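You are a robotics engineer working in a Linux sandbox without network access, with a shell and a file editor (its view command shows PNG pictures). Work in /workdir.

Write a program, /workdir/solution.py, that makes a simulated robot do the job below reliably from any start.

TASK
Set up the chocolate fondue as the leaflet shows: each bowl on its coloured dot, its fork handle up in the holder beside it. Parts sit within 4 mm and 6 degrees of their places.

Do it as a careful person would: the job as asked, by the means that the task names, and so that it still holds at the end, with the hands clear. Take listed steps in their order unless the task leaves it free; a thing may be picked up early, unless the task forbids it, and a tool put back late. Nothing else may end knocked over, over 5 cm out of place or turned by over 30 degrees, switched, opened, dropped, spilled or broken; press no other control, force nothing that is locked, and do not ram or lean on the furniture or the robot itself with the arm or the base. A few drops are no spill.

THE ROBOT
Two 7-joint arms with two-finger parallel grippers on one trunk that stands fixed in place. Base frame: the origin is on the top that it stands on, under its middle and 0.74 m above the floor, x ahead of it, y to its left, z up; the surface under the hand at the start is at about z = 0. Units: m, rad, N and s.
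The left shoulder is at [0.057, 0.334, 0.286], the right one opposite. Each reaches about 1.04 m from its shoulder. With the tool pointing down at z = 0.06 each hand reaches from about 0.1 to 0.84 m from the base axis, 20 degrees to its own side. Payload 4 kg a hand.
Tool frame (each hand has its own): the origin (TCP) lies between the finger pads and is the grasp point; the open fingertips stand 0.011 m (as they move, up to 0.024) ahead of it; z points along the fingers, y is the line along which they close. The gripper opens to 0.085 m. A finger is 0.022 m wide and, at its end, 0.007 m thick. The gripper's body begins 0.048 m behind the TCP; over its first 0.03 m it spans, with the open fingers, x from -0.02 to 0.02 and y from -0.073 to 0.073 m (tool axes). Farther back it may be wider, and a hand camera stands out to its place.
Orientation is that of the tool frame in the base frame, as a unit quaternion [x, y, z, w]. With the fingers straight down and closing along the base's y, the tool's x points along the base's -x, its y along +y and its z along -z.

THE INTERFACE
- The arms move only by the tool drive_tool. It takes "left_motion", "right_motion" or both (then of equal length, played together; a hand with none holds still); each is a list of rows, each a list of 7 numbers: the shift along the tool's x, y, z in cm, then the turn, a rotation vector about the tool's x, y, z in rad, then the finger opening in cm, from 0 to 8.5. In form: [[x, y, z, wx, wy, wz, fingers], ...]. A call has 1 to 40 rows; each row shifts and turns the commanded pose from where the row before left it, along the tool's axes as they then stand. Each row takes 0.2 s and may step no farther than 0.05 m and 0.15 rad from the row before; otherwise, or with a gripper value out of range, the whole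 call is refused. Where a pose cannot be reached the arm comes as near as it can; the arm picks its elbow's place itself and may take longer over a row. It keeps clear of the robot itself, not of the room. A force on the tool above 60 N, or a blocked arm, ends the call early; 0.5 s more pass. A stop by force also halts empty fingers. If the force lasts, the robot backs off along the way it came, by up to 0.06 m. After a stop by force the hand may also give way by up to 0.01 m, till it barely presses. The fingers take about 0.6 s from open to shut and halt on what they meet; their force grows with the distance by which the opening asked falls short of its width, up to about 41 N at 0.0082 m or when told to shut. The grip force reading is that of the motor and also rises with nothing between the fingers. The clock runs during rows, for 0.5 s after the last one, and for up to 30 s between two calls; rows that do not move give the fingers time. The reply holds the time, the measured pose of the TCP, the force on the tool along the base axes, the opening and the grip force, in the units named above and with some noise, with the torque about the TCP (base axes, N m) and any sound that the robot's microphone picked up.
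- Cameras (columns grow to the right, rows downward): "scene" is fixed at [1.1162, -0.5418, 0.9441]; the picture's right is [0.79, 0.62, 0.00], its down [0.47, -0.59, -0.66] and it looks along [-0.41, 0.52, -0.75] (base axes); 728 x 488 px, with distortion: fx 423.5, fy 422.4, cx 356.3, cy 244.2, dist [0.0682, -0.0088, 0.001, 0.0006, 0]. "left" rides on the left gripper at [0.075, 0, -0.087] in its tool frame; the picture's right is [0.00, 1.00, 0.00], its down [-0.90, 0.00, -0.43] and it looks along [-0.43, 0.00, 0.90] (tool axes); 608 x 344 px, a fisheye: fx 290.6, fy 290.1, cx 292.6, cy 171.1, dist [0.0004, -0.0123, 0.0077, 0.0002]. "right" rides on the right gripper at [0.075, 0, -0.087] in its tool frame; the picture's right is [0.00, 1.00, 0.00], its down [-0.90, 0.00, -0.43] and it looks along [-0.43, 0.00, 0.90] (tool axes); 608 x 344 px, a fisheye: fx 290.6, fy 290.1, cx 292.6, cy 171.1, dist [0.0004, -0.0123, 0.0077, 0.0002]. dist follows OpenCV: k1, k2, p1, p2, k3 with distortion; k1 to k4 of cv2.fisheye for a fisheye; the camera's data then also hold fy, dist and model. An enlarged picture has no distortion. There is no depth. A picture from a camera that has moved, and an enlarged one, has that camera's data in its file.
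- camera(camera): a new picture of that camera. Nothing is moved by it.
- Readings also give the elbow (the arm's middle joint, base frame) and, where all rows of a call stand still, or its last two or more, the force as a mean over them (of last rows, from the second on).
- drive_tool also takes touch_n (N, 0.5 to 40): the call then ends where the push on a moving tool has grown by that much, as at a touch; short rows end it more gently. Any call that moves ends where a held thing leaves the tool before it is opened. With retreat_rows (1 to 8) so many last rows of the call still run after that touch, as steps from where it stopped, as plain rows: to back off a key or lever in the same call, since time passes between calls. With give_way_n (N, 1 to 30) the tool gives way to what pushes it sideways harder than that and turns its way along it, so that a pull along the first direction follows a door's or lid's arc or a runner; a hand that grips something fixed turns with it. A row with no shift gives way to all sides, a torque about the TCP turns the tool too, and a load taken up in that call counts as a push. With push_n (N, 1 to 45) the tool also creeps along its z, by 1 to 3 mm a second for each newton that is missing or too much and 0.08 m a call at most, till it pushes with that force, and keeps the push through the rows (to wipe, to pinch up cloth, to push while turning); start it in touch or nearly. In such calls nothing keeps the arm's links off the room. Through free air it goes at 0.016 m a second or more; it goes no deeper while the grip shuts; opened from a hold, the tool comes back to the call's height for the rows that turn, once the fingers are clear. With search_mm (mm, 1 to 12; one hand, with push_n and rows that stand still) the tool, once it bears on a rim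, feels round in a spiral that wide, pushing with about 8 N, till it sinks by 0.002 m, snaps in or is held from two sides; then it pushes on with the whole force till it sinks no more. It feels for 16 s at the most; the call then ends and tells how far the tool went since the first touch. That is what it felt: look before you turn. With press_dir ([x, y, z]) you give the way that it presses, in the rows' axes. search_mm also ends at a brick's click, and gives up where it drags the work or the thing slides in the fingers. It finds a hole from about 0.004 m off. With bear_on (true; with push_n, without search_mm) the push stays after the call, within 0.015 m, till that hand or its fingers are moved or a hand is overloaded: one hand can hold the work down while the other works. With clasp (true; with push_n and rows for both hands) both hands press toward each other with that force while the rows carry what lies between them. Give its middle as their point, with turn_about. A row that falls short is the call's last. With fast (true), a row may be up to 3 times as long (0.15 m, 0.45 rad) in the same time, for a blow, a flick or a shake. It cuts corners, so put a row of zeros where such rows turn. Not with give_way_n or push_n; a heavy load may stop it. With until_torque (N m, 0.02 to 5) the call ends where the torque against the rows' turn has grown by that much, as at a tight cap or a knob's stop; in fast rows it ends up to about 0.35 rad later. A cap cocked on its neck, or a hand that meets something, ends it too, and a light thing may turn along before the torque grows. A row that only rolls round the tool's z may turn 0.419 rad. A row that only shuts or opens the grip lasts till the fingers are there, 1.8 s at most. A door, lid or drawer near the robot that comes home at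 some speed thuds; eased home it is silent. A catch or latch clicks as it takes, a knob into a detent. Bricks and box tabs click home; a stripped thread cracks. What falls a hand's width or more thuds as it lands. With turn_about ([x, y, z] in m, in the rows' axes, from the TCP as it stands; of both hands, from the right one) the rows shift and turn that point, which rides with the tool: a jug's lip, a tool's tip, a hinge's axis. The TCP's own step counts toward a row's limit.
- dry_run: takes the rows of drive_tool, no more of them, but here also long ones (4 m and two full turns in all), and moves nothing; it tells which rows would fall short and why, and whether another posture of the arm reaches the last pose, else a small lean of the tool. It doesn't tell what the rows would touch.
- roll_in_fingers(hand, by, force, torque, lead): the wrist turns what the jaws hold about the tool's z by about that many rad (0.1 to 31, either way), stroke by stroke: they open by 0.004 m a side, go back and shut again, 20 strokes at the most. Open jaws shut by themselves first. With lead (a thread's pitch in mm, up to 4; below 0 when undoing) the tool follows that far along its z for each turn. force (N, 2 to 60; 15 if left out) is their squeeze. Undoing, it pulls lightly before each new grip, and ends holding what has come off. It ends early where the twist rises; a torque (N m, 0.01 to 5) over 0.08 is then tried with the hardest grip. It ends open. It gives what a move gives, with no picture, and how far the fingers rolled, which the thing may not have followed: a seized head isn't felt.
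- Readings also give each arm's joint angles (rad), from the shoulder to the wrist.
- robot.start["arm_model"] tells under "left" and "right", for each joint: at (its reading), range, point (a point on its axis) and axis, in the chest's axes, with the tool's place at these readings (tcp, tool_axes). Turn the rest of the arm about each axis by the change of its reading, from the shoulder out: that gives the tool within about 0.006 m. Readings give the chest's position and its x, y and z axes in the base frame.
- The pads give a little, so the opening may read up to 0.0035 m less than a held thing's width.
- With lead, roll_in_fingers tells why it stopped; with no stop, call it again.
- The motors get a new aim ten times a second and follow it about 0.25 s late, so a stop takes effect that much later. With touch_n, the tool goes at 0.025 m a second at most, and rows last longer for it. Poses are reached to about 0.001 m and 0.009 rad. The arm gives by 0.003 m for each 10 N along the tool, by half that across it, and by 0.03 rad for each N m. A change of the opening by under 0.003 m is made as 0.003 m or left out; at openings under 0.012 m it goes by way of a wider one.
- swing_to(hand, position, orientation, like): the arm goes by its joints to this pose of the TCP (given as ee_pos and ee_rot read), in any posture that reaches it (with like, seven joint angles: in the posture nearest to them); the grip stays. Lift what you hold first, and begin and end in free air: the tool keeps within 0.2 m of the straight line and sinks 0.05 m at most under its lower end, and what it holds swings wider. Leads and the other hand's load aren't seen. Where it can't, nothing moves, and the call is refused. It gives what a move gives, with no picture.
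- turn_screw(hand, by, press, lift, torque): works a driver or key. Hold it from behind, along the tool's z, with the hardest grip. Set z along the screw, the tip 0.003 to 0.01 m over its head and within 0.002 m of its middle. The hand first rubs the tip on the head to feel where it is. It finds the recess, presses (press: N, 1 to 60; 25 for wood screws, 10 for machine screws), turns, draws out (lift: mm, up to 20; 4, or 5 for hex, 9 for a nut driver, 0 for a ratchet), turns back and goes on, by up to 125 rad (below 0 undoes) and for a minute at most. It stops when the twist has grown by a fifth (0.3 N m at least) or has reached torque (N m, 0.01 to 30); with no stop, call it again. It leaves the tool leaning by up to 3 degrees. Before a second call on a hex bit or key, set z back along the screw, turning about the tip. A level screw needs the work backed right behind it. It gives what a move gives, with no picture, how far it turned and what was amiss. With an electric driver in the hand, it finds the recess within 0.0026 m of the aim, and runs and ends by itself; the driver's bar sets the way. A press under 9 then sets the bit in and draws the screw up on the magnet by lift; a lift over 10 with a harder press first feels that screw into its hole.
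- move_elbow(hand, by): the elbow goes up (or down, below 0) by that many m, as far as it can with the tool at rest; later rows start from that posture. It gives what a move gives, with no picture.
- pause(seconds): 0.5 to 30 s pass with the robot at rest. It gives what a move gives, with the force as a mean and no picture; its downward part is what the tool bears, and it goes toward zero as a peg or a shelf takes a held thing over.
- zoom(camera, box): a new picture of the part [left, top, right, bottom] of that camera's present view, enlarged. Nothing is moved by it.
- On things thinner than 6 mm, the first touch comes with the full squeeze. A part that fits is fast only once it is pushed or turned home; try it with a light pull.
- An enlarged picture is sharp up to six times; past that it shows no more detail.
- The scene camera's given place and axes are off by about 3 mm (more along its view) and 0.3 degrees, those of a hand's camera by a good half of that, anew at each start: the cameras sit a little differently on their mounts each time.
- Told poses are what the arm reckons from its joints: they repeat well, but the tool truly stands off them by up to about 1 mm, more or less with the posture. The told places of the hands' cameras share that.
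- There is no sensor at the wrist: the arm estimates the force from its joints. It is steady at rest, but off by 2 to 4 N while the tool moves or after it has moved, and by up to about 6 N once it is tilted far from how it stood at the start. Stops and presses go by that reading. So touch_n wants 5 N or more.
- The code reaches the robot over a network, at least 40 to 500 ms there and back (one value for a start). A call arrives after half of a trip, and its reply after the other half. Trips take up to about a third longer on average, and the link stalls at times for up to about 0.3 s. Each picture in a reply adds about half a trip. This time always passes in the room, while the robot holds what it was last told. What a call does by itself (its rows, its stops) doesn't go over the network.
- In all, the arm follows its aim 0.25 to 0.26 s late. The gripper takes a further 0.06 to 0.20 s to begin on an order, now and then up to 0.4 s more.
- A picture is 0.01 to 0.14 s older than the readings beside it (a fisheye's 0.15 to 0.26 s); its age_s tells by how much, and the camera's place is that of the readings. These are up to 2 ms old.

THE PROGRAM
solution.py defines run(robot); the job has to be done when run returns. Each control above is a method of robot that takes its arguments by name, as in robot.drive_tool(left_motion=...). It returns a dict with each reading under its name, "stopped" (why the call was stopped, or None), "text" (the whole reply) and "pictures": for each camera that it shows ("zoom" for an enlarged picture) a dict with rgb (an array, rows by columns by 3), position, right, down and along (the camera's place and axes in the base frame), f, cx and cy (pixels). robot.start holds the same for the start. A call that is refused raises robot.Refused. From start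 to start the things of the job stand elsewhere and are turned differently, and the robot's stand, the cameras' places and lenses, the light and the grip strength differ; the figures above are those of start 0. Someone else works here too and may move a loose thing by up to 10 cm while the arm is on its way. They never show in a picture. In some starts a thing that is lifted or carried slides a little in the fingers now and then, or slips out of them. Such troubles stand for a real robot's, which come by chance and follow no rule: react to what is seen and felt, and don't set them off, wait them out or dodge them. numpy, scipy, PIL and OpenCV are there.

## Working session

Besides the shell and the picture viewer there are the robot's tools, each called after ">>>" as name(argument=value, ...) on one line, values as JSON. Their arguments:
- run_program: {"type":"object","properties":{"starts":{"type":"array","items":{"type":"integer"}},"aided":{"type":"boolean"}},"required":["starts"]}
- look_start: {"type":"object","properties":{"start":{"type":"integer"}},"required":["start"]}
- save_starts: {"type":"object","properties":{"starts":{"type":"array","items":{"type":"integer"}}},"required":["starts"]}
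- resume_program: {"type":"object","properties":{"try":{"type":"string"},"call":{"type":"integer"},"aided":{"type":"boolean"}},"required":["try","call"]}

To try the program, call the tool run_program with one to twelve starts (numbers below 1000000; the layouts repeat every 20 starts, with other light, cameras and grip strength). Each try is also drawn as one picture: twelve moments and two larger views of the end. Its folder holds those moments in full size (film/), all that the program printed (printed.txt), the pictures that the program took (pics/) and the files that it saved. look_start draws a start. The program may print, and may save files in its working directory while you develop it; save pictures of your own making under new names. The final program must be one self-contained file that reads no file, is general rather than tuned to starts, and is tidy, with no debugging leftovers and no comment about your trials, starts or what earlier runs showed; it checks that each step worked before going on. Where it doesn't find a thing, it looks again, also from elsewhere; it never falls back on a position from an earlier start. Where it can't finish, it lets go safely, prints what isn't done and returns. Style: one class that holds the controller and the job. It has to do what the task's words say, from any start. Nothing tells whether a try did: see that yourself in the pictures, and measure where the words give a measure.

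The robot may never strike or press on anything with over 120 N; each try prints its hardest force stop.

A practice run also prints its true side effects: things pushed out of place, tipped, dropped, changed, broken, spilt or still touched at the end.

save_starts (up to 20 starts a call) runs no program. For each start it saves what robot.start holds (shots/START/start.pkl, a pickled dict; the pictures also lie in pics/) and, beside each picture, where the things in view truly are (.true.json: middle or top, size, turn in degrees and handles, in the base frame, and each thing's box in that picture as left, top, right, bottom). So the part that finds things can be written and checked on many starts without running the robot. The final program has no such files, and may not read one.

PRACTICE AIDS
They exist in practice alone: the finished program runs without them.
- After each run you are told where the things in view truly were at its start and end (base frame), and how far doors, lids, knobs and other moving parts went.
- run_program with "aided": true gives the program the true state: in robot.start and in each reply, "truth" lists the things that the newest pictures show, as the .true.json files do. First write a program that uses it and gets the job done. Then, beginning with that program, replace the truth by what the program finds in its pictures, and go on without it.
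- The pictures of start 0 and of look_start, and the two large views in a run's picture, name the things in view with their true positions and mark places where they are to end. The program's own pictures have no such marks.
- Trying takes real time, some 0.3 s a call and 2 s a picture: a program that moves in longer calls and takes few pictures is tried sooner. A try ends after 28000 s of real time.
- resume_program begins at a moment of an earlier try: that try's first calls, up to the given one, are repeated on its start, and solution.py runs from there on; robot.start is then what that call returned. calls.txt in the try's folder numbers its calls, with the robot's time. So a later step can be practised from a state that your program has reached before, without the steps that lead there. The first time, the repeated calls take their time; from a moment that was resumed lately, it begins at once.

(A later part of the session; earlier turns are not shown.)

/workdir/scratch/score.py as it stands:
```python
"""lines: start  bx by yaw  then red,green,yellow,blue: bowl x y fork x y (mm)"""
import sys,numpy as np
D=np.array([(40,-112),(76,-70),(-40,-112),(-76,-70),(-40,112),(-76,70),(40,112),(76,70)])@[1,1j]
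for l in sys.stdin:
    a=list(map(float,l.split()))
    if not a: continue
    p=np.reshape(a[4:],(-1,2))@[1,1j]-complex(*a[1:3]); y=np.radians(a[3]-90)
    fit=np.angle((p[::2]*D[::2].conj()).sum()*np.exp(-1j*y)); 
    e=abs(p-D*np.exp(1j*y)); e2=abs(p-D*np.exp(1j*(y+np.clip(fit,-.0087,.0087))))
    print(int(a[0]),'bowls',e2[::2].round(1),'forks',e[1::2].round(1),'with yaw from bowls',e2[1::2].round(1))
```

>>> run_program(starts=[615,603,608,600,601,602,605,606,607,609,612,614])

```text
start 615: the program ran to its end; ended at 1443 s after 640 calls; force stops 0; side effects: none; picture: runs/043_start615/film.png
truly, at the start (base frame, m): fondue board middle [0.58, -0.01, 0.032], turned 90.0 degrees; black leg middle [0.735, -0.302, 0.049], turned 103.0 degrees; black leg middle [0.725, -0.256, 0.049], turned 103.0 degrees; black leg middle [0.714, -0.211, 0.049], turned 103.0 degrees; pink tealight middle [0.602, -0.412, 0.013], turned -132.0 degrees; pot ring middle [0.616, -0.289, 0.01], turned 103.0 degrees; fondue pot middle [0.723, -0.395, 0.036], turned 103.0 degrees; red dip bowl middle [0.672, 0.43, 0.023], turned 86.0 degrees; red fondue fork middle [0.591, 0.294, 0.023], turned 86.0 degrees; green dip bowl middle [0.624, 0.37, 0.023], turned 86.0 degrees; green fondue fork middle [0.586, 0.234, 0.023], turned 86.0 degrees; yellow dip bowl middle [0.579, 0.438, 0.023], turned 86.0 degrees; yellow fondue fork middle [0.593, 0.324, 0.023], turned 86.0 degrees; blue dip bowl middle [0.531, 0.377, 0.023], turned 86.0 degrees; blue fondue fork middle [0.588, 0.264, 0.023], turned 86.0 degrees; fork tray middle [0.597, 0.344, 0.012], turned 86.0 degrees
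truly, at the end (base frame, m): fondue board middle [0.58, -0.01, 0.032], turned 90.0 degrees; black leg middle [0.608, -0.058, 0.062], turned 103.0 degrees; black leg middle [0.525, -0.009, 0.062], turned 103.0 degrees; black leg middle [0.608, 0.039, 0.062], turned 118.0 degrees; pink tealight middle [0.581, -0.01, 0.026], turned -132.0 degrees; pot ring middle [0.572, -0.01, 0.098], turned 90.0 degrees; fondue pot middle [0.58, -0.01, 0.105], turned 103.0 degrees; red dip bowl middle [0.619, -0.121, 0.036], turned 86.0 degrees; red fondue fork middle [0.655, -0.083, 0.104], turned -13.0 degrees; green dip bowl middle [0.541, -0.122, 0.036], turned 86.0 degrees; green fondue fork middle [0.504, -0.083, 0.104], turned -5.0 degrees; yellow dip bowl middle [0.54, 0.103, 0.036], turned 56.0 degrees; yellow fondue fork middle [0.502, 0.058, 0.104], turned -40.0 degrees; blue dip bowl middle [0.619, 0.103, 0.036], turned 71.0 degrees; blue fondue fork middle [0.658, 0.058, 0.104], turned 34.0 degrees; toy boat middle [0.5, -0.55, 0.018], turned 160.0 degrees
leg 3: the leg 3 doesn't go into its place
red fork: the red fork doesn't stand in its place
red fork: the red fork doesn't stand in its place
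red fork: the red fork doesn't stand in its place
red fork: the red fork doesn't stand in its place
green fork: the green fork doesn't stand in its place
green fork: the green fork doesn't stand in its place
yellow fork: it found no way there; nothing moved
yellow fork: the yellow fork doesn't stand in its place
The fondue is set up.

start 603: the program ran to its end; ended at 1225 s after 517 calls; force stops 0; side effects: none; picture: runs/043_start603/film.png
truly, at the start (base frame, m): fondue board middle [0.403, 0.078, 0.032], turned 45.0 degrees; black leg middle [0.29, -0.219, 0.049], turned 46.0 degrees; black leg middle [0.322, -0.185, 0.049], turned 46.0 degrees; black leg middle [0.354, -0.15, 0.049], turned 46.0 degrees; pink tealight middle [0.138, -0.204, 0.013], turned 83.0 degrees; pot ring middle [0.235, -0.111, 0.01], turned 46.0 degrees; fondue pot middle [0.214, -0.283, 0.036], turned -152.0 degrees; red dip bowl middle [0.785, 0.275, 0.023], turned 38.0 degrees; red fondue fork middle [0.629, 0.242, 0.023], turned 39.0 degrees; green dip bowl middle [0.708, 0.269, 0.023], turned 38.0 degrees; green fondue fork middle [0.582, 0.205, 0.023], turned 39.0 degrees; yellow dip bowl middle [0.727, 0.348, 0.023], turned 38.0 degrees; yellow fondue fork middle [0.653, 0.261, 0.023], turned 39.0 degrees; blue dip bowl middle [0.65, 0.342, 0.023], turned 38.0 degrees; blue fondue fork middle [0.606, 0.224, 0.023], turned 39.0 degrees; fondue set leaflet middle [0.226, 0.245, 0.133], turned 47.0 degrees
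truly, at the end (base frame, m): fondue board middle [0.403, 0.078, 0.032], turned 45.0 degrees; black leg middle [0.457, 0.092, 0.062], turned 47.0 degrees; black leg middle [0.389, 0.024, 0.062], turned 47.0 degrees; black leg middle [0.364, 0.117, 0.062], turned 46.0 degrees; pink tealight middle [0.403, 0.078, 0.026], turned 97.0 degrees; pot ring middle [0.398, 0.083, 0.098], turned 45.0 degrees; fondue pot middle [0.404, 0.079, 0.105], turned -166.0 degrees; red dip bowl middle [0.353, -0.03, 0.036], turned 54.0 degrees; red fondue fork middle [0.405, -0.028, 0.104], turned -50.0 degrees; green dip bowl middle [0.296, 0.028, 0.036], turned -111.0 degrees; green fondue fork middle [0.298, 0.08, 0.104], turned -45.0 degrees; yellow dip bowl middle [0.455, 0.186, 0.036], turned 39.0 degrees; yellow fondue fork middle [0.397, 0.179, 0.104], turned -40.0 degrees; blue dip bowl middle [0.511, 0.129, 0.036], turned 114.0 degrees; blue fondue fork middle [0.507, 0.077, 0.104], turned -9.0 degrees; fondue set leaflet middle [0.226, 0.245, 0.133], turned 47.0 degrees
green fork: the green fork doesn't stand in its place
green fork: the green fork doesn't stand in its place
blue fork: the blue fork doesn't stand in its place
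blue fork: the blue fork doesn't stand in its place
blue fork: the blue fork doesn't stand in its place
yellow fork: the yellow fork doesn't stand in its place
The fondue is set up.

start 608: the program ran to its end; ended at 2039 s after 736 calls; force stops 0; side effects: none; picture: runs/043_start608/film.png
truly, at the start (base frame, m): fondue board middle [0.398, 0.09, 0.032], turned 46.0 degrees; black leg middle [0.308, -0.242, 0.049], turned 46.0 degrees; black leg middle [0.341, -0.208, 0.049], turned 46.0 degrees; black leg middle [0.374, -0.174, 0.049], turned 46.0 degrees; pink tealight middle [0.158, -0.191, 0.013], turned -154.0 degrees; pot ring middle [0.255, -0.133, 0.01], turned 46.0 degrees; fondue pot middle [0.223, -0.281, 0.036], turned 46.0 degrees; red dip bowl middle [0.803, 0.254, 0.023], turned 41.0 degrees; red fondue fork middle [0.649, 0.213, 0.023], turned 42.0 degrees; green dip bowl middle [0.726, 0.244, 0.023], turned 41.0 degrees; green fondue fork middle [0.604, 0.174, 0.023], turned 42.0 degrees; yellow dip bowl middle [0.741, 0.324, 0.023], turned 41.0 degrees; yellow fondue fork middle [0.672, 0.233, 0.023], turned 42.0 degrees; blue dip bowl middle [0.665, 0.314, 0.023], turned 41.0 degrees; blue fondue fork middle [0.626, 0.194, 0.023], turned 42.0 degrees; pot tray middle [0.244, -0.196, 0.013], turned 46.0 degrees
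truly, at the end (base frame, m): fondue board middle [0.398, 0.09, 0.032], turned 46.0 degrees; black leg middle [0.358, 0.129, 0.062], turned 46.0 degrees; black leg middle [0.384, 0.037, 0.062], turned 46.0 degrees; black leg middle [0.451, 0.105, 0.062], turned 46.0 degrees; pink tealight middle [0.398, 0.09, 0.026], turned 169.0 degrees; pot ring middle [0.393, 0.096, 0.098], turned 46.0 degrees; fondue pot middle [0.399, 0.091, 0.105], turned 2.0 degrees; red dip bowl middle [0.348, -0.017, 0.036], turned 60.0 degrees; red fondue fork middle [0.401, -0.015, 0.104], turned -32.0 degrees; green dip bowl middle [0.291, 0.038, 0.036], turned 42.0 degrees; green fondue fork middle [0.297, 0.095, 0.104], turned -53.0 degrees; yellow dip bowl middle [0.447, 0.198, 0.036], turned 43.0 degrees; yellow fondue fork middle [0.39, 0.193, 0.104], turned -49.0 degrees; blue dip bowl middle [0.505, 0.143, 0.036], turned 28.0 degrees; blue fondue fork middle [0.5, 0.084, 0.104], turned -21.0 degrees; fondue set leaflet middle [0.253, 0.279, 0.133], turned 41.0 degrees
tealight: the tealight slipped out
pot: the pot doesn't stay where it was seen
pot: the pot doesn't stay where it was seen
pot: the pot doesn't stay where it was seen
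pot: the pot doesn't stay where it was seen
pot: the pot doesn't stay where it was seen
pot: the pot doesn't stay where it was seen
pot: the fingers didn't close on the pot
green fork: the green fork doesn't stand in its place
yellow fork: it found no way there; nothing moved
The fondue is set up.

start 600: the program ran to its end; ended at 1091 s after 460 calls; force stops 0; side effects: none; picture: runs/043_start600/film.png
truly, at the start (base frame, m): fondue board middle [0.55, -0.007, 0.032], turned 94.0 degrees; black leg middle [0.75, -0.308, 0.049], turned 92.0 degrees; black leg middle [0.749, -0.261, 0.049], turned 92.0 degrees; black leg middle [0.747, -0.214, 0.049], turned 92.0 degrees; pink tealight middle [0.614, -0.4, 0.013], turned 92.0 degrees; pot ring middle [0.635, -0.272, 0.01], turned 92.0 degrees; fondue pot middle [0.721, -0.397, 0.036], turned 92.0 degrees; red dip bowl middle [0.742, 0.414, 0.023], turned 81.0 degrees; red fondue fork middle [0.65, 0.285, 0.023], turned 82.0 degrees; green dip bowl middle [0.689, 0.358, 0.023], turned 81.0 degrees; green fondue fork middle [0.641, 0.225, 0.023], turned 82.0 degrees; yellow dip bowl middle [0.65, 0.429, 0.023], turned 81.0 degrees; yellow fondue fork middle [0.655, 0.314, 0.023], turned 82.0 degrees; blue dip bowl middle [0.597, 0.372, 0.023], turned 81.0 degrees; blue fondue fork middle [0.645, 0.255, 0.023], turned 82.0 degrees; fondue set leaflet middle [0.297, -0.069, 0.133], turned 93.0 degrees
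truly, at the end (base frame, m): fondue board middle [0.55, -0.007, 0.032], turned 94.0 degrees; black leg middle [0.495, -0.012, 0.062], turned 142.0 degrees; black leg middle [0.574, 0.043, 0.062], turned 97.0 degrees; black leg middle [0.581, -0.053, 0.062], turned 96.0 degrees; pink tealight middle [0.55, -0.008, 0.026], turned 81.0 degrees; pot ring middle [0.543, -0.008, 0.098], turned 95.0 degrees; fondue pot middle [0.55, -0.007, 0.105], turned 113.0 degrees; red dip bowl middle [0.598, -0.116, 0.036], turned 40.0 degrees; red fondue fork middle [0.631, -0.074, 0.104], turned -15.0 degrees; green dip bowl middle [0.519, -0.122, 0.036], turned -65.0 degrees; green fondue fork middle [0.48, -0.086, 0.104], turned -1.0 degrees; yellow dip bowl middle [0.502, 0.101, 0.036], turned 71.0 degrees; yellow fondue fork middle [0.468, 0.054, 0.104], turned -14.0 degrees; blue dip bowl middle [0.582, 0.107, 0.036], turned 85.0 degrees; blue fondue fork middle [0.621, 0.068, 0.104], turned 29.0 degrees; toy boat middle [0.5, -0.55, 0.018], turned 160.0 degrees
blue fork: the blue fork doesn't stand in its place
blue fork: it found no way there; nothing moved
blue fork: it found no way there; nothing moved
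blue fork: it found no way there; nothing moved
The fondue is set up.

start 601: the program ran to its end; ended at 978 s after 454 calls; force stops 0; side effects: none; picture: runs/043_start601/film.png
truly, at the start (base frame, m): fondue board middle [0.48, -0.01, 0.032], turned 90.0 degrees; black leg middle [0.655, -0.308, 0.049], turned 92.0 degrees; black leg middle [0.654, -0.261, 0.049], turned 92.0 degrees; black leg middle [0.653, -0.214, 0.049], turned 92.0 degrees; pink tealight middle [0.536, -0.4, 0.013], turned 50.0 degrees; pot ring middle [0.533, -0.261, 0.01], turned -168.0 degrees; fondue pot middle [0.625, -0.397, 0.036], turned 92.0 degrees; red dip bowl middle [0.635, 0.431, 0.023], turned 88.0 degrees; red fondue fork middle [0.559, 0.292, 0.023], turned 88.0 degrees; green dip bowl middle [0.589, 0.369, 0.023], turned 88.0 degrees; green fondue fork middle [0.556, 0.232, 0.023], turned 88.0 degrees; yellow dip bowl middle [0.542, 0.435, 0.023], turned 88.0 degrees; yellow fondue fork middle [0.56, 0.322, 0.023], turned 88.0 degrees; blue dip bowl middle [0.497, 0.373, 0.023], turned 88.0 degrees; blue fondue fork middle [0.558, 0.262, 0.023], turned 88.0 degrees; fondue set leaflet middle [0.204, -0.058, 0.133], turned 90.0 degrees
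truly, at the end (base frame, m): fondue board middle [0.48, -0.01, 0.032], turned 90.0 degrees; black leg middle [0.424, -0.01, 0.062], turned 92.0 degrees; black leg middle [0.508, 0.038, 0.062], turned 92.0 degrees; black leg middle [0.508, -0.058, 0.062], turned 92.0 degrees; pink tealight middle [0.48, -0.01, 0.026], turned 50.0 degrees; pot ring middle [0.484, -0.017, 0.098], turned -150.0 degrees; fondue pot middle [0.481, -0.01, 0.105], turned 62.0 degrees; red dip bowl middle [0.52, -0.122, 0.036], turned 73.0 degrees; red fondue fork middle [0.555, -0.082, 0.104], turned -26.0 degrees; green dip bowl middle [0.44, -0.122, 0.036], turned 87.0 degrees; green fondue fork middle [0.404, -0.082, 0.104], turned -12.0 degrees; yellow dip bowl middle [0.44, 0.102, 0.036], turned 88.0 degrees; yellow fondue fork middle [0.406, 0.062, 0.104], turned -41.0 degrees; blue dip bowl middle [0.52, 0.103, 0.036], turned 73.0 degrees; blue fondue fork middle [0.556, 0.058, 0.104], turned -5.0 degrees; toy boat middle [0.4, -0.55, 0.018], turned 160.0 degrees
red fork: the red fork doesn't stand in its place
yellow fork: the yellow fork doesn't stand in its place
The fondue is set up.

start 602: the program ran to its end; ended at 1202 s after 549 calls; force stops 0; side effects: none; picture: runs/043_start602/film.png
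truly, at the start (base frame, m): fondue board middle [0.505, 0.036, 0.032], turned 88.0 degrees; black leg middle [0.668, -0.265, 0.049], turned 87.0 degrees; black leg middle [0.67, -0.218, 0.049], turned 87.0 degrees; black leg middle [0.673, -0.171, 0.049], turned 87.0 degrees; pink tealight middle [0.523, -0.345, 0.013], turned 87.0 degrees; pot ring middle [0.556, -0.219, 0.01], turned 87.0 degrees; fondue pot middle [0.63, -0.351, 0.036], turned 87.0 degrees; red dip bowl middle [0.643, 0.459, 0.023], turned 93.0 degrees; red fondue fork middle [0.58, 0.313, 0.023], turned 93.0 degrees; green dip bowl middle [0.603, 0.393, 0.023], turned 93.0 degrees; green fondue fork middle [0.583, 0.253, 0.023], turned 93.0 degrees; yellow dip bowl middle [0.55, 0.454, 0.023], turned 93.0 degrees; yellow fondue fork middle [0.578, 0.343, 0.023], turned 93.0 degrees; blue dip bowl middle [0.511, 0.388, 0.023], turned 93.0 degrees; blue fondue fork middle [0.581, 0.283, 0.023], turned 93.0 degrees; fondue set leaflet middle [0.261, 0.028, 0.133], turned 84.0 degrees
truly, at the end (base frame, m): fondue board middle [0.505, 0.036, 0.032], turned 88.0 degrees; black leg middle [0.449, 0.038, 0.062], turned 84.0 degrees; black leg middle [0.534, 0.083, 0.062], turned 85.0 degrees; black leg middle [0.531, -0.013, 0.062], turned 85.0 degrees; pink tealight middle [0.505, 0.035, 0.026], turned 100.0 degrees; pot ring middle [0.497, 0.036, 0.098], turned 88.0 degrees; fondue pot middle [0.505, 0.036, 0.105], turned 85.0 degrees; red dip bowl middle [0.541, -0.077, 0.036], turned 76.0 degrees; red fondue fork middle [0.579, -0.034, 0.104], turned -26.0 degrees; green dip bowl middle [0.461, -0.074, 0.036], turned -62.0 degrees; green fondue fork middle [0.426, -0.034, 0.104], turned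 -19.0 degrees; yellow dip bowl middle [0.469, 0.15, 0.036], turned 46.0 degrees; yellow fondue fork middle [0.429, 0.107, 0.104], turned -45.0 degrees; blue dip bowl middle [0.548, 0.146, 0.036], turned 76.0 degrees; blue fondue fork middle [0.584, 0.104, 0.104], turned 0.0 degrees; toy boat middle [0.45, -0.5, 0.018], turned 160.0 degrees
red fork: the red fork doesn't stand in its place
green fork: the green fork doesn't stand in its place
green fork: the green fork doesn't stand in its place
blue fork: the blue fork doesn't stand in its place
yellow fork: the yellow fork doesn't stand in its place
yellow fork: the yellow fork doesn't stand in its place
yellow fork: the yellow fork doesn't stand in its place
yellow fork: the yellow fork doesn't stand in its place
yellow fork: the yellow fork doesn't stand in its place
The fondue is set up.

start 605: the program ran to its end; ended at 1123 s after 537 calls; force stops 0; side effects: none; picture: runs/043_start605/film.png
truly, at the start (base frame, m): fondue board middle [0.469, -0.003, 0.032], turned 86.0 degrees; black leg middle [0.617, -0.311, 0.049], turned 87.0 degrees; black leg middle [0.62, -0.264, 0.049], turned 87.0 degrees; black leg middle [0.623, -0.217, 0.049], turned 87.0 degrees; pink tealight middle [0.488, -0.383, 0.013], turned -113.0 degrees; pot ring middle [0.497, -0.256, 0.01], turned -114.0 degrees; fondue pot middle [0.579, -0.397, 0.036], turned 87.0 degrees; red dip bowl middle [0.633, 0.434, 0.023], turned 87.0 degrees; red fondue fork middle [0.556, 0.295, 0.023], turned 88.0 degrees; green dip bowl middle [0.587, 0.372, 0.023], turned 87.0 degrees; green fondue fork middle [0.553, 0.235, 0.023], turned 88.0 degrees; yellow dip bowl middle [0.54, 0.438, 0.023], turned 87.0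 degrees; yellow fondue fork middle [0.557, 0.325, 0.023], turned 88.0 degrees; blue dip bowl middle [0.494, 0.377, 0.023], turned 87.0 degrees; blue fondue fork middle [0.554, 0.265, 0.023], turned 88.0 degrees; fork tray middle [0.561, 0.345, 0.012], turned 87.0 degrees
truly, at the end (base frame, m): fondue board middle [0.469, -0.003, 0.032], turned 86.0 degrees; black leg middle [0.414, 0.001, 0.062], turned 83.0 degrees; black leg middle [0.5, 0.043, 0.062], turned 83.0 degrees; black leg middle [0.494, -0.053, 0.062], turned 82.0 degrees; pink tealight middle [0.469, -0.003, 0.026], turned -102.0 degrees; pot ring middle [0.473, -0.01, 0.098], turned -154.0 degrees; fondue pot middle [0.469, -0.003, 0.105], turned 99.0 degrees; red dip bowl middle [0.502, -0.118, 0.036], turned 159.0 degrees; red fondue fork middle [0.539, -0.081, 0.104], turned -21.0 degrees; green dip bowl middle [0.422, -0.113, 0.036], turned 84.0 degrees; green fondue fork middle [0.388, -0.071, 0.104], turned -17.0 degrees; yellow dip bowl middle [0.436, 0.111, 0.036], turned 54.0 degrees; yellow fondue fork middle [0.396, 0.07, 0.104], turned -47.0 degrees; blue dip bowl middle [0.516, 0.106, 0.036], turned 69.0 degrees; blue fondue fork middle [0.549, 0.059, 0.104], turned -5.0 degrees; toy boat middle [0.4, -0.55, 0.018], turned 160.0 degrees
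tealight: the tealight doesn't stand in its place
red fork: the red fork doesn't stand in its place
red fork: the red fork doesn't stand in its place
red fork: the red fork doesn't stand in its place
red fork: the red fork doesn't stand in its place
blue fork: the blue fork doesn't stand in its place
blue fork: it found no way there; nothing moved
blue fork: it found no way there; nothing moved
blue fork: it found no way there; nothing moved
blue fork: the blue fork doesn't stand in its place
blue fork: the blue fork doesn't stand in its place
The fondue is set up.

start 606: the program ran to its end; ended at 901 s after 465 calls; force stops 0; side effects: none; picture: runs/043_start606/film.png
truly, at the start (base frame, m): fondue board middle [0.456, -0.003, 0.032], turned 86.0 degrees; black leg middle [0.574, -0.305, 0.049], turned 101.0 degrees; black leg middle [0.565, -0.259, 0.049], turned 101.0 degrees; black leg middle [0.555, -0.213, 0.049], turned 101.0 degrees; pink tealight middle [0.467, -0.407, 0.013], turned 121.0 degrees; pot ring middle [0.455, -0.289, 0.01], turned 101.0 degrees; fondue pot middle [0.559, -0.398, 0.036], turned 101.0 degrees; red dip bowl middle [0.609, 0.427, 0.023], turned 95.0 degrees; red fondue fork middle [0.552, 0.279, 0.023], turned 96.0 degrees; green dip bowl middle [0.572, 0.359, 0.023], turned 95.0 degrees; green fondue fork middle [0.558, 0.219, 0.023], turned 96.0 degrees; yellow dip bowl middle [0.516, 0.418, 0.023], turned 95.0 degrees; yellow fondue fork middle [0.55, 0.308, 0.023], turned 96.0 degrees; blue dip bowl middle [0.48, 0.35, 0.023], turned 95.0 degrees; blue fondue fork middle [0.555, 0.249, 0.023], turned 96.0 degrees; fondue set leaflet middle [0.193, -0.051, 0.133], turned 83.0 degrees
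truly, at the end (base frame, m): fondue board middle [0.456, -0.003, 0.032], turned 86.0 degrees; black leg middle [0.401, 0.002, 0.062], turned 97.0 degrees; black leg middle [0.48, -0.053, 0.062], turned 97.0 degrees; black leg middle [0.487, 0.043, 0.062], turned 97.0 degrees; pink tealight middle [0.455, -0.002, 0.026], turned 116.0 degrees; pot ring middle [0.448, -0.002, 0.098], turned 86.0 degrees; fondue pot middle [0.456, -0.002, 0.105], turned 98.0 degrees; red dip bowl middle [0.487, -0.117, 0.036], turned 151.0 degrees; red fondue fork middle [0.525, -0.081, 0.104], turned -25.0 degrees; green dip bowl middle [0.408, -0.111, 0.036], turned 91.0 degrees; green fondue fork middle [0.374, -0.07, 0.104], turned -15.0 degrees; yellow dip bowl middle [0.425, 0.112, 0.036], turned 61.0 degrees; yellow fondue fork middle [0.384, 0.07, 0.104], turned -31.0 degrees; blue dip bowl middle [0.505, 0.106, 0.036], turned 76.0 degrees; blue fondue fork middle [0.536, 0.058, 0.104], turned -10.0 degrees; toy boat middle [0.4, -0.55, 0.018], turned 160.0 degrees
ring: the ring slipped out
blue fork: the blue fork doesn't stand in its place
blue fork: it found no way there; nothing moved
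blue fork: it found no way there; nothing moved
blue fork: it found no way there; nothing moved
blue fork: it found no way there; nothing moved
blue fork: it found no way there; nothing moved
blue fork: it found no way there; nothing moved
blue fork: it found no way there; nothing moved
blue fork: it found no way there; nothing moved
The fondue is set up.

start 607: the program ran to its end; ended at 1308 s after 542 calls; force stops 0; side effects: none; picture: runs/043_start607/film.png
truly, at the start (base frame, m): fondue board middle [0.529, 0.039, 0.032], turned 92.0 degrees; black leg middle [0.644, -0.271, 0.049], turned 103.0 degrees; black leg middle [0.634, -0.225, 0.049], turned 103.0 degrees; black leg middle [0.624, -0.179, 0.049], turned 103.0 degrees; pink tealight middle [0.506, -0.359, 0.013], turned -5.0 degrees; pot ring middle [0.525, -0.257, 0.01], turned 103.0 degrees; fondue pot middle [0.631, -0.364, 0.036], turned 103.0 degrees; red dip bowl middle [0.658, 0.464, 0.023], turned 81.0 degrees; red fondue fork middle [0.566, 0.335, 0.023], turned 81.0 degrees; green dip bowl middle [0.606, 0.408, 0.023], turned 81.0 degrees; green fondue fork middle [0.556, 0.276, 0.023], turned 81.0 degrees; yellow dip bowl middle [0.567, 0.479, 0.023], turned 81.0 degrees; yellow fondue fork middle [0.571, 0.365, 0.023], turned 81.0 degrees; blue dip bowl middle [0.514, 0.423, 0.023], turned 81.0 degrees; blue fondue fork middle [0.561, 0.305, 0.023], turned 81.0 degrees; fork tray middle [0.576, 0.384, 0.012], turned 81.0 degrees
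truly, at the end (base frame, m): fondue board middle [0.529, 0.039, 0.032], turned 92.0 degrees; black leg middle [0.474, 0.037, 0.062], turned 104.0 degrees; black leg middle [0.558, -0.008, 0.062], turned 104.0 degrees; black leg middle [0.555, 0.088, 0.062], turned 105.0 degrees; pink tealight middle [0.528, 0.039, 0.026], turned -19.0 degrees; pot ring middle [0.521, 0.038, 0.098], turned 92.0 degrees; fondue pot middle [0.529, 0.037, 0.105], turned 122.0 degrees; red dip bowl middle [0.573, -0.072, 0.036], turned -142.0 degrees; red fondue fork middle [0.606, -0.031, 0.104], turned -19.0 degrees; green dip bowl middle [0.493, -0.074, 0.036], turned 82.0 degrees; green fondue fork middle [0.454, -0.036, 0.104], turned -23.0 degrees; yellow dip bowl middle [0.486, 0.15, 0.036], turned 52.0 degrees; yellow fondue fork middle [0.45, 0.105, 0.104], turned -43.0 degrees; blue dip bowl middle [0.565, 0.153, 0.036], turned 82.0 degrees; blue fondue fork middle [0.602, 0.109, 0.104], turned -19.0 degrees; toy boat middle [0.45, -0.5, 0.018], turned 160.0 degrees
tealight: the fingers didn't close on the tealight
green fork: the green fork doesn't stand in its place
green fork: the green fork doesn't stand in its place
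green fork: the green fork doesn't stand in its place
green fork: the green fork doesn't stand in its place
yellow fork: the yellow fork doesn't stand in its place
yellow fork: the yellow fork doesn't stand in its place
yellow fork: the yellow fork doesn't stand in its place
yellow fork: the yellow fork doesn't stand in its place
The fondue is set up.

start 609: the program ran to its end; ended at 940 s after 441 calls; force stops 0; side effects: none; picture: runs/043_start609/film.png
truly, at the start (base frame, m): fondue board middle [0.578, -0.001, 0.032], turned 92.0 degrees; black leg middle [0.735, -0.302, 0.049], turned 95.0 degrees; black leg middle [0.731, -0.255, 0.049], turned 95.0 degrees; black leg middle [0.727, -0.208, 0.049], turned 95.0 degrees; pink tealight middle [0.621, -0.41, 0.013], turned -96.0 degrees; pot ring middle [0.618, -0.272, 0.01], turned 95.0 degrees; fondue pot middle [0.71, -0.392, 0.036], turned 95.0 degrees; red dip bowl middle [0.673, 0.423, 0.023], turned 87.0 degrees; red fondue fork middle [0.595, 0.285, 0.023], turned 87.0 degrees; green dip bowl middle [0.626, 0.362, 0.023], turned 87.0 degrees; green fondue fork middle [0.591, 0.225, 0.023], turned 87.0 degrees; yellow dip bowl middle [0.58, 0.429, 0.023], turned 87.0 degrees; yellow fondue fork middle [0.596, 0.315, 0.023], turned 87.0 degrees; blue dip bowl middle [0.534, 0.367, 0.023], turned 87.0 degrees; blue fondue fork middle [0.593, 0.255, 0.023], turned 87.0 degrees; fondue set leaflet middle [0.3, -0.098, 0.133], turned 88.0 degrees
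truly, at the end (base frame, m): fondue board middle [0.578, -0.001, 0.032], turned 92.0 degrees; black leg middle [0.523, -0.003, 0.062], turned 98.0 degrees; black leg middle [0.608, -0.048, 0.062], turned 97.0 degrees; pink tealight middle [0.578, -0.001, 0.026], turned -94.0 degrees; pot ring middle [0.571, -0.001, 0.098], turned 92.0 degrees; fondue pot middle [0.578, 0.0, 0.105], turned 96.0 degrees; red dip bowl middle [0.622, -0.112, 0.036], turned 74.0 degrees; red fondue fork middle [0.657, -0.069, 0.104], turned -6.0 degrees; green dip bowl middle [0.542, -0.114, 0.036], turned 89.0 degrees; green fondue fork middle [0.504, -0.077, 0.104], turned -10.0 degrees; yellow dip bowl middle [0.533, 0.11, 0.036], turned 59.0 degrees; yellow fondue fork middle [0.498, 0.064, 0.104], turned -31.0 degrees; blue dip bowl middle [0.614, 0.112, 0.036], turned 89.0 degrees; blue fondue fork middle [0.651, 0.069, 0.104], turned -2.0 degrees; toy boat middle [0.5, -0.55, 0.018], turned 160.0 degrees; fork tray middle [0.6, 0.337, 0.012], turned 87.0 degrees
red fork: the red fork doesn't stand in its place
red fork: the red fork doesn't stand in its place
red fork: the red fork doesn't stand in its place
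The fondue is set up.

start 612: the program ran to its end; ended at 1058 s after 526 calls; force stops 0; side effects: none; picture: runs/043_start612/film.png
truly, at the start (base frame, m): fondue board middle [0.48, -0.01, 0.032], turned 90.0 degrees; black leg middle [0.639, -0.302, 0.049], turned 89.0 degrees; black leg middle [0.64, -0.255, 0.049], turned 89.0 degrees; black leg middle [0.641, -0.208, 0.049], turned 89.0 degrees; pink tealight middle [0.475, -0.356, 0.013], turned -41.0 degrees; pot ring middle [0.526, -0.26, 0.01], turned 89.0 degrees; fondue pot middle [0.604, -0.389, 0.036], turned 89.0 degrees; red dip bowl middle [0.571, 0.428, 0.023], turned 89.0 degrees; red fondue fork middle [0.497, 0.288, 0.023], turned 89.0 degrees; green dip bowl middle [0.526, 0.365, 0.023], turned 89.0 degrees; green fondue fork middle [0.495, 0.228, 0.023], turned 89.0 degrees; yellow dip bowl middle [0.478, 0.431, 0.023], turned 89.0 degrees; yellow fondue fork middle [0.498, 0.318, 0.023], turned 89.0 degrees; blue dip bowl middle [0.433, 0.368, 0.023], turned 89.0 degrees; blue fondue fork middle [0.496, 0.258, 0.023], turned 89.0 degrees; fork tray middle [0.501, 0.338, 0.012], turned 89.0 degrees
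truly, at the end (base frame, m): fondue board middle [0.48, -0.01, 0.032], turned 90.0 degrees; black leg middle [0.508, -0.058, 0.062], turned 90.0 degrees; black leg middle [0.508, 0.038, 0.062], turned 89.0 degrees; black leg middle [0.425, -0.01, 0.062], turned 89.0 degrees; pink tealight middle [0.48, -0.01, 0.026], turned -40.0 degrees; pot ring middle [0.472, -0.01, 0.098], turned 90.0 degrees; fondue pot middle [0.481, -0.01, 0.105], turned 103.0 degrees; red dip bowl middle [0.52, -0.122, 0.036], turned 164.0 degrees; red fondue fork middle [0.555, -0.082, 0.104], turned -25.0 degrees; green dip bowl middle [0.439, -0.122, 0.036], turned 89.0 degrees; green fondue fork middle [0.403, -0.083, 0.104], turned -17.0 degrees; yellow dip bowl middle [0.44, 0.102, 0.036], turned 44.0 degrees; yellow fondue fork middle [0.402, 0.058, 0.104], turned -34.0 degrees; blue dip bowl middle [0.52, 0.102, 0.036], turned 88.0 degrees; blue fondue fork middle [0.556, 0.057, 0.104], turned -5.0 degrees; toy boat middle [0.4, -0.55, 0.018], turned 160.0 degrees
blue fork: the blue fork doesn't stand in its place
blue fork: it found no way there; nothing moved
blue fork: it found no way there; nothing moved
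blue fork: it found no way there; nothing moved
blue fork: it found no way there; nothing moved
blue fork: it found no way there; nothing moved
blue fork: it found no way there; nothing moved
blue fork: it found no way there; nothing moved
blue fork: it found no way there; nothing moved
blue fork: it found no way there; nothing moved
blue fork: the blue fork doesn't stand in its place
blue fork: the blue fork doesn't stand in its place
blue fork: the blue fork doesn't stand in its place
blue fork: the blue fork doesn't stand in its place
blue fork: the blue fork doesn't stand in its place
The fondue is set up.

start 614: the program ran to its end; ended at 1035 s after 486 calls; force stops 0; side effects: none; picture: runs/043_start614/film.png
truly, at the start (base frame, m): fondue board middle [0.4, 0.033, 0.032], turned 90.0 degrees; black leg middle [0.575, -0.269, 0.049], turned 87.0 degrees; black leg middle [0.578, -0.222, 0.049], turned 87.0 degrees; black leg middle [0.58, -0.175, 0.049], turned 87.0 degrees; pink tealight middle [0.418, -0.359, 0.013], turned 51.0 degrees; pot ring middle [0.464, -0.223, 0.01], turned 87.0 degrees; fondue pot middle [0.538, -0.355, 0.036], turned 87.0 degrees; red dip bowl middle [0.581, 0.454, 0.023], turned 83.0 degrees; red fondue fork middle [0.493, 0.322, 0.023], turned 83.0 degrees; green dip bowl middle [0.53, 0.396, 0.023], turned 83.0 degrees; green fondue fork middle [0.486, 0.263, 0.023], turned 83.0 degrees; yellow dip bowl middle [0.489, 0.466, 0.023], turned 83.0 degrees; yellow fondue fork middle [0.497, 0.352, 0.023], turned 83.0 degrees; blue dip bowl middle [0.438, 0.408, 0.023], turned 83.0 degrees; blue fondue fork middle [0.489, 0.292, 0.023], turned 83.0 degrees; fork tray middle [0.502, 0.372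, 0.012], turned 83.0 degrees
truly, at the end (base frame, m): fondue board middle [0.4, 0.033, 0.032], turned 90.0 degrees; black leg middle [0.345, 0.033, 0.062], turned 88.0 degrees; black leg middle [0.427, 0.082, 0.062], turned 87.0 degrees; black leg middle [0.428, -0.014, 0.062], turned 87.0 degrees; pink tealight middle [0.401, 0.033, 0.026], turned 36.0 degrees; pot ring middle [0.393, 0.033, 0.098], turned 91.0 degrees; fondue pot middle [0.401, 0.032, 0.105], turned 103.0 degrees; red dip bowl middle [0.441, -0.078, 0.036], turned 129.0 degrees; red fondue fork middle [0.476, -0.036, 0.104], turned -29.0 degrees; green dip bowl middle [0.361, -0.079, 0.036], turned 78.0 degrees; green fondue fork middle [0.324, -0.039, 0.104], turned -23.0 degrees; yellow dip bowl middle [0.36, 0.145, 0.036], turned 53.0 degrees; yellow fondue fork middle [0.322, 0.101, 0.104], turned -39.0 degrees; blue dip bowl middle [0.439, 0.145, 0.036], turned 106.0 degrees; blue fondue fork middle [0.475, 0.101, 0.104], turned -12.0 degrees; toy boat middle [0.35, -0.5, 0.018], turned 160.0 degrees
blue bowl: the blue bowl slipped out
red fork: the red fork doesn't stand in its place
yellow fork: the yellow fork doesn't stand in its place
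yellow fork: the yellow fork doesn't stand in its place
The fondue is set up.
```

```bash
cd /workdir && python3 scratch/score.py <<E
615 580 -10 90 619 -121 655 -83 541 -122 504 -83 540 103 502 58 619 103 658 58
603 403 78 45 353 -30 405 -28 296 28 298 80 455 186 397 179 511 129 507 77
608 398 90 46 348 -17 401 -15 291 38 297 95 447 198 390 193 505 143 500 84
600 550 -7 94 598 -116 631 -74 519 -122 480 -86 502 101 468 54 582 107 621 68
601 480 -10 90 520 -122 555 -82 440 -122 404 -82 440 102 406 62 520 103 556 58
602 505 36 88 541 -77 579 -34 461 -74 426 -34 469 150 429 107 548 146 584 104
605 469 -3 86 502 -118 539 -81 422 -113 388 -71 436 111 396 70 516 106 549 59
606 456 -3 86 487 -117 525 -81 408 -111 374 -70 425 112 384 70 505 106 536 58
607 529 39 92 573 -72 606 -31 493 -74 454 -36 486 150 450 105 565 153 602 109
609 578 -1 92 622 -112 657 -69 542 -114 504 -77 533 110 498 64 614 112 651 69
612 480 -10 90 520 -122 555 -82 439 -122 403 -83 440 102 402 58 520 102 556 57
614 400 33 90 441 -78 476 -36 361 -79 324 -39 360 145 322 101 439 145 475 101
E
for r in 035 036 037 038 039 040 043; do n=$(ls -d runs/${r}_start* 2>/dev/null | wc -l); f=$(for d in runs/${r}_start*; do grep -h "fork doesn't stand" $d/printed.txt | sort -u; done | wc -l); t=$(cat runs/${r}_start*/printed.txt | grep -c "fork doesn't stand"); w=$(cat runs/${r}_start*/printed.txt | grep -c "no way there"); echo $r runs $n forks_retried $f total $t refusals $w; done; ls runs/043_start608; ls runs/043_start608/pics | wc -l; head -c 1500 runs/043_start608/calls.txt
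```

```text
615 bowls [1.6 0.7 1.1 1.1] forks [3.2 3.  2.8 2.8] with yaw from bowls [3.4 2.8 2.6 3.1]
603 bowls [1.2 1.  1.1 0.5] forks [3.6 2.9 2.8 3.3] with yaw from bowls [3.5 2.9 2.9 3.4]
608 bowls [1.2 0.3 0.6 0.8] forks [3.6 3.4 2.  3.8] with yaw from bowls [3.1 3.1 2.5 3.3]
600 bowls [0.3 0.7 0.8 0.8] forks [2.5 4.  3.8 0.1] with yaw from bowls [2.8 3.6 3.4 0.6]
601 bowls [0.1 0.1 0.1 1. ] forks [2.2 2.  2.8 2. ] with yaw from bowls [2.3 1.9 2.9 2.1]
602 bowls [0.3 0.6 0.7 1. ] forks [2.7 2.8 3.  0.9] with yaw from bowls [2.6 2.8 2.9 0.9]
605 bowls [0.7 0.7 0.3 0.3] forks [3.  3.5 3.  2.6] with yaw from bowls [3.7 3.  2.2 3.1]
606 bowls [0.8 0.8 0.3 0.6] forks [3.5 2.8 2.4 3.6] with yaw from bowls [2.6 3.2 3.2 3.1]
607 bowls [0.5 0.4 0.8 0.8] forks [3.  2.8 1.4 2.7] with yaw from bowls [2.9 2.9 1.6 2.6]
609 bowls [0.5 0.4 1.1 0.4] forks [0.9 3.4 2.8 2.7] with yaw from bowls [1.  3.3 2.7 2.8]
612 bowls [0.2 0.8 0.2 0.2] forks [2.2 3.2 2.8 3. ] with yaw from bowls [2.  3.3 3.  2.9]
614 bowls [0.8 0.4 0.8 0.4] forks [1.  2.  2.8 2.2] with yaw from bowls [0.7 1.6 2.1 2.6]
035 runs 10 forks_retried 15 total 27 refusals 0
036 runs 8 forks_retried 0 total 0 refusals 0
037 runs 12 forks_retried 28 total 49 refusals 2
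038 runs 6 forks_retried 0 total 0 refusals 0
039 runs 5 forks_retried 0 total 0 refusals 0
040 runs 5 forks_retried 0 total 0 refusals 0
043 runs 12 forks_retried 23 total 54 refusals 25
calls.txt
film
film.png
pics
printed.txt
solution.py
434
1 1.8 s drive_tool
2 6.2 s drive_tool
3 7.5 s move_elbow
4 11.5 s drive_tool
5 11.6 s camera
6 15.3 s drive_tool
7 15.4 s camera
8 19.5 s drive_tool
9 19.6 s camera
10 22.3 s drive_tool
11 22.4 s camera
12 28.7 s drive_tool
13 28.8 s zoom
14 33.1 s drive_tool
15 33.2 s zoom
16 37.5 s drive_tool
17 37.7 s zoom
18 40.9 s drive_tool
19 41.0 s camera
20 44.5 s drive_tool
21 44.6 s camera
22 54.9 s drive_tool
23 57.0 s move_elbow
24 60.8 s drive_tool
25 60.9 s zoom
26 65.2 s drive_tool
27 65.3 s zoom
28 69.6 s drive_tool
29 69.7 s zoom
30 73.3 s drive_tool
31 73.4 s camera
32 76.9 s drive_tool
33 77.2 s camera
34 87.5 s drive_tool
35 92.9 s drive_tool
36 93.0 s zoom
37 94.6 s drive_tool
38 96.0 s drive_tool
39 98.0 s drive_tool
40 99.6 s drive_tool
41 101.3 s drive_tool
42 103.3 s drive_tool
43 107.3 s drive_tool
44 108.3 s drive_tool
45 110.1 s drive_tool
46 112.2 s drive_tool
47 113.8 s drive_tool
48 113.9 s camera
49 117.4 s drive_tool
50 117.5 s camera
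51 124.7 s move_elbow
52 128.4 s drive_tool
53 128.5 s zoom
54 130.2 s drive_tool
55 131.6 s drive_tool
56 133.6 s drive_tool
57 135.2 s drive_tool
58 136.4 s drive_tool
59 138.4 s drive_tool
60 141.5 s drive_tool
61 141.6 s zoom
62 144.3 s drive_tool
63 145.7 s drive_tool
64 147.1 s drive_tool
65 149.0 s drive_tool
66 150.0 s drive_tool
67 151.8 s drive_tool
68 154.3 s drive_tool
69 155.6 s drive_tool
70 155.7 s zoom
71 159.3 s drive_tool
72 159.3 s zoom
73 168.5 s drive_tool
74 168.6 s zoom
75 170.5 s drive_tool
76 171.9 s dri
```

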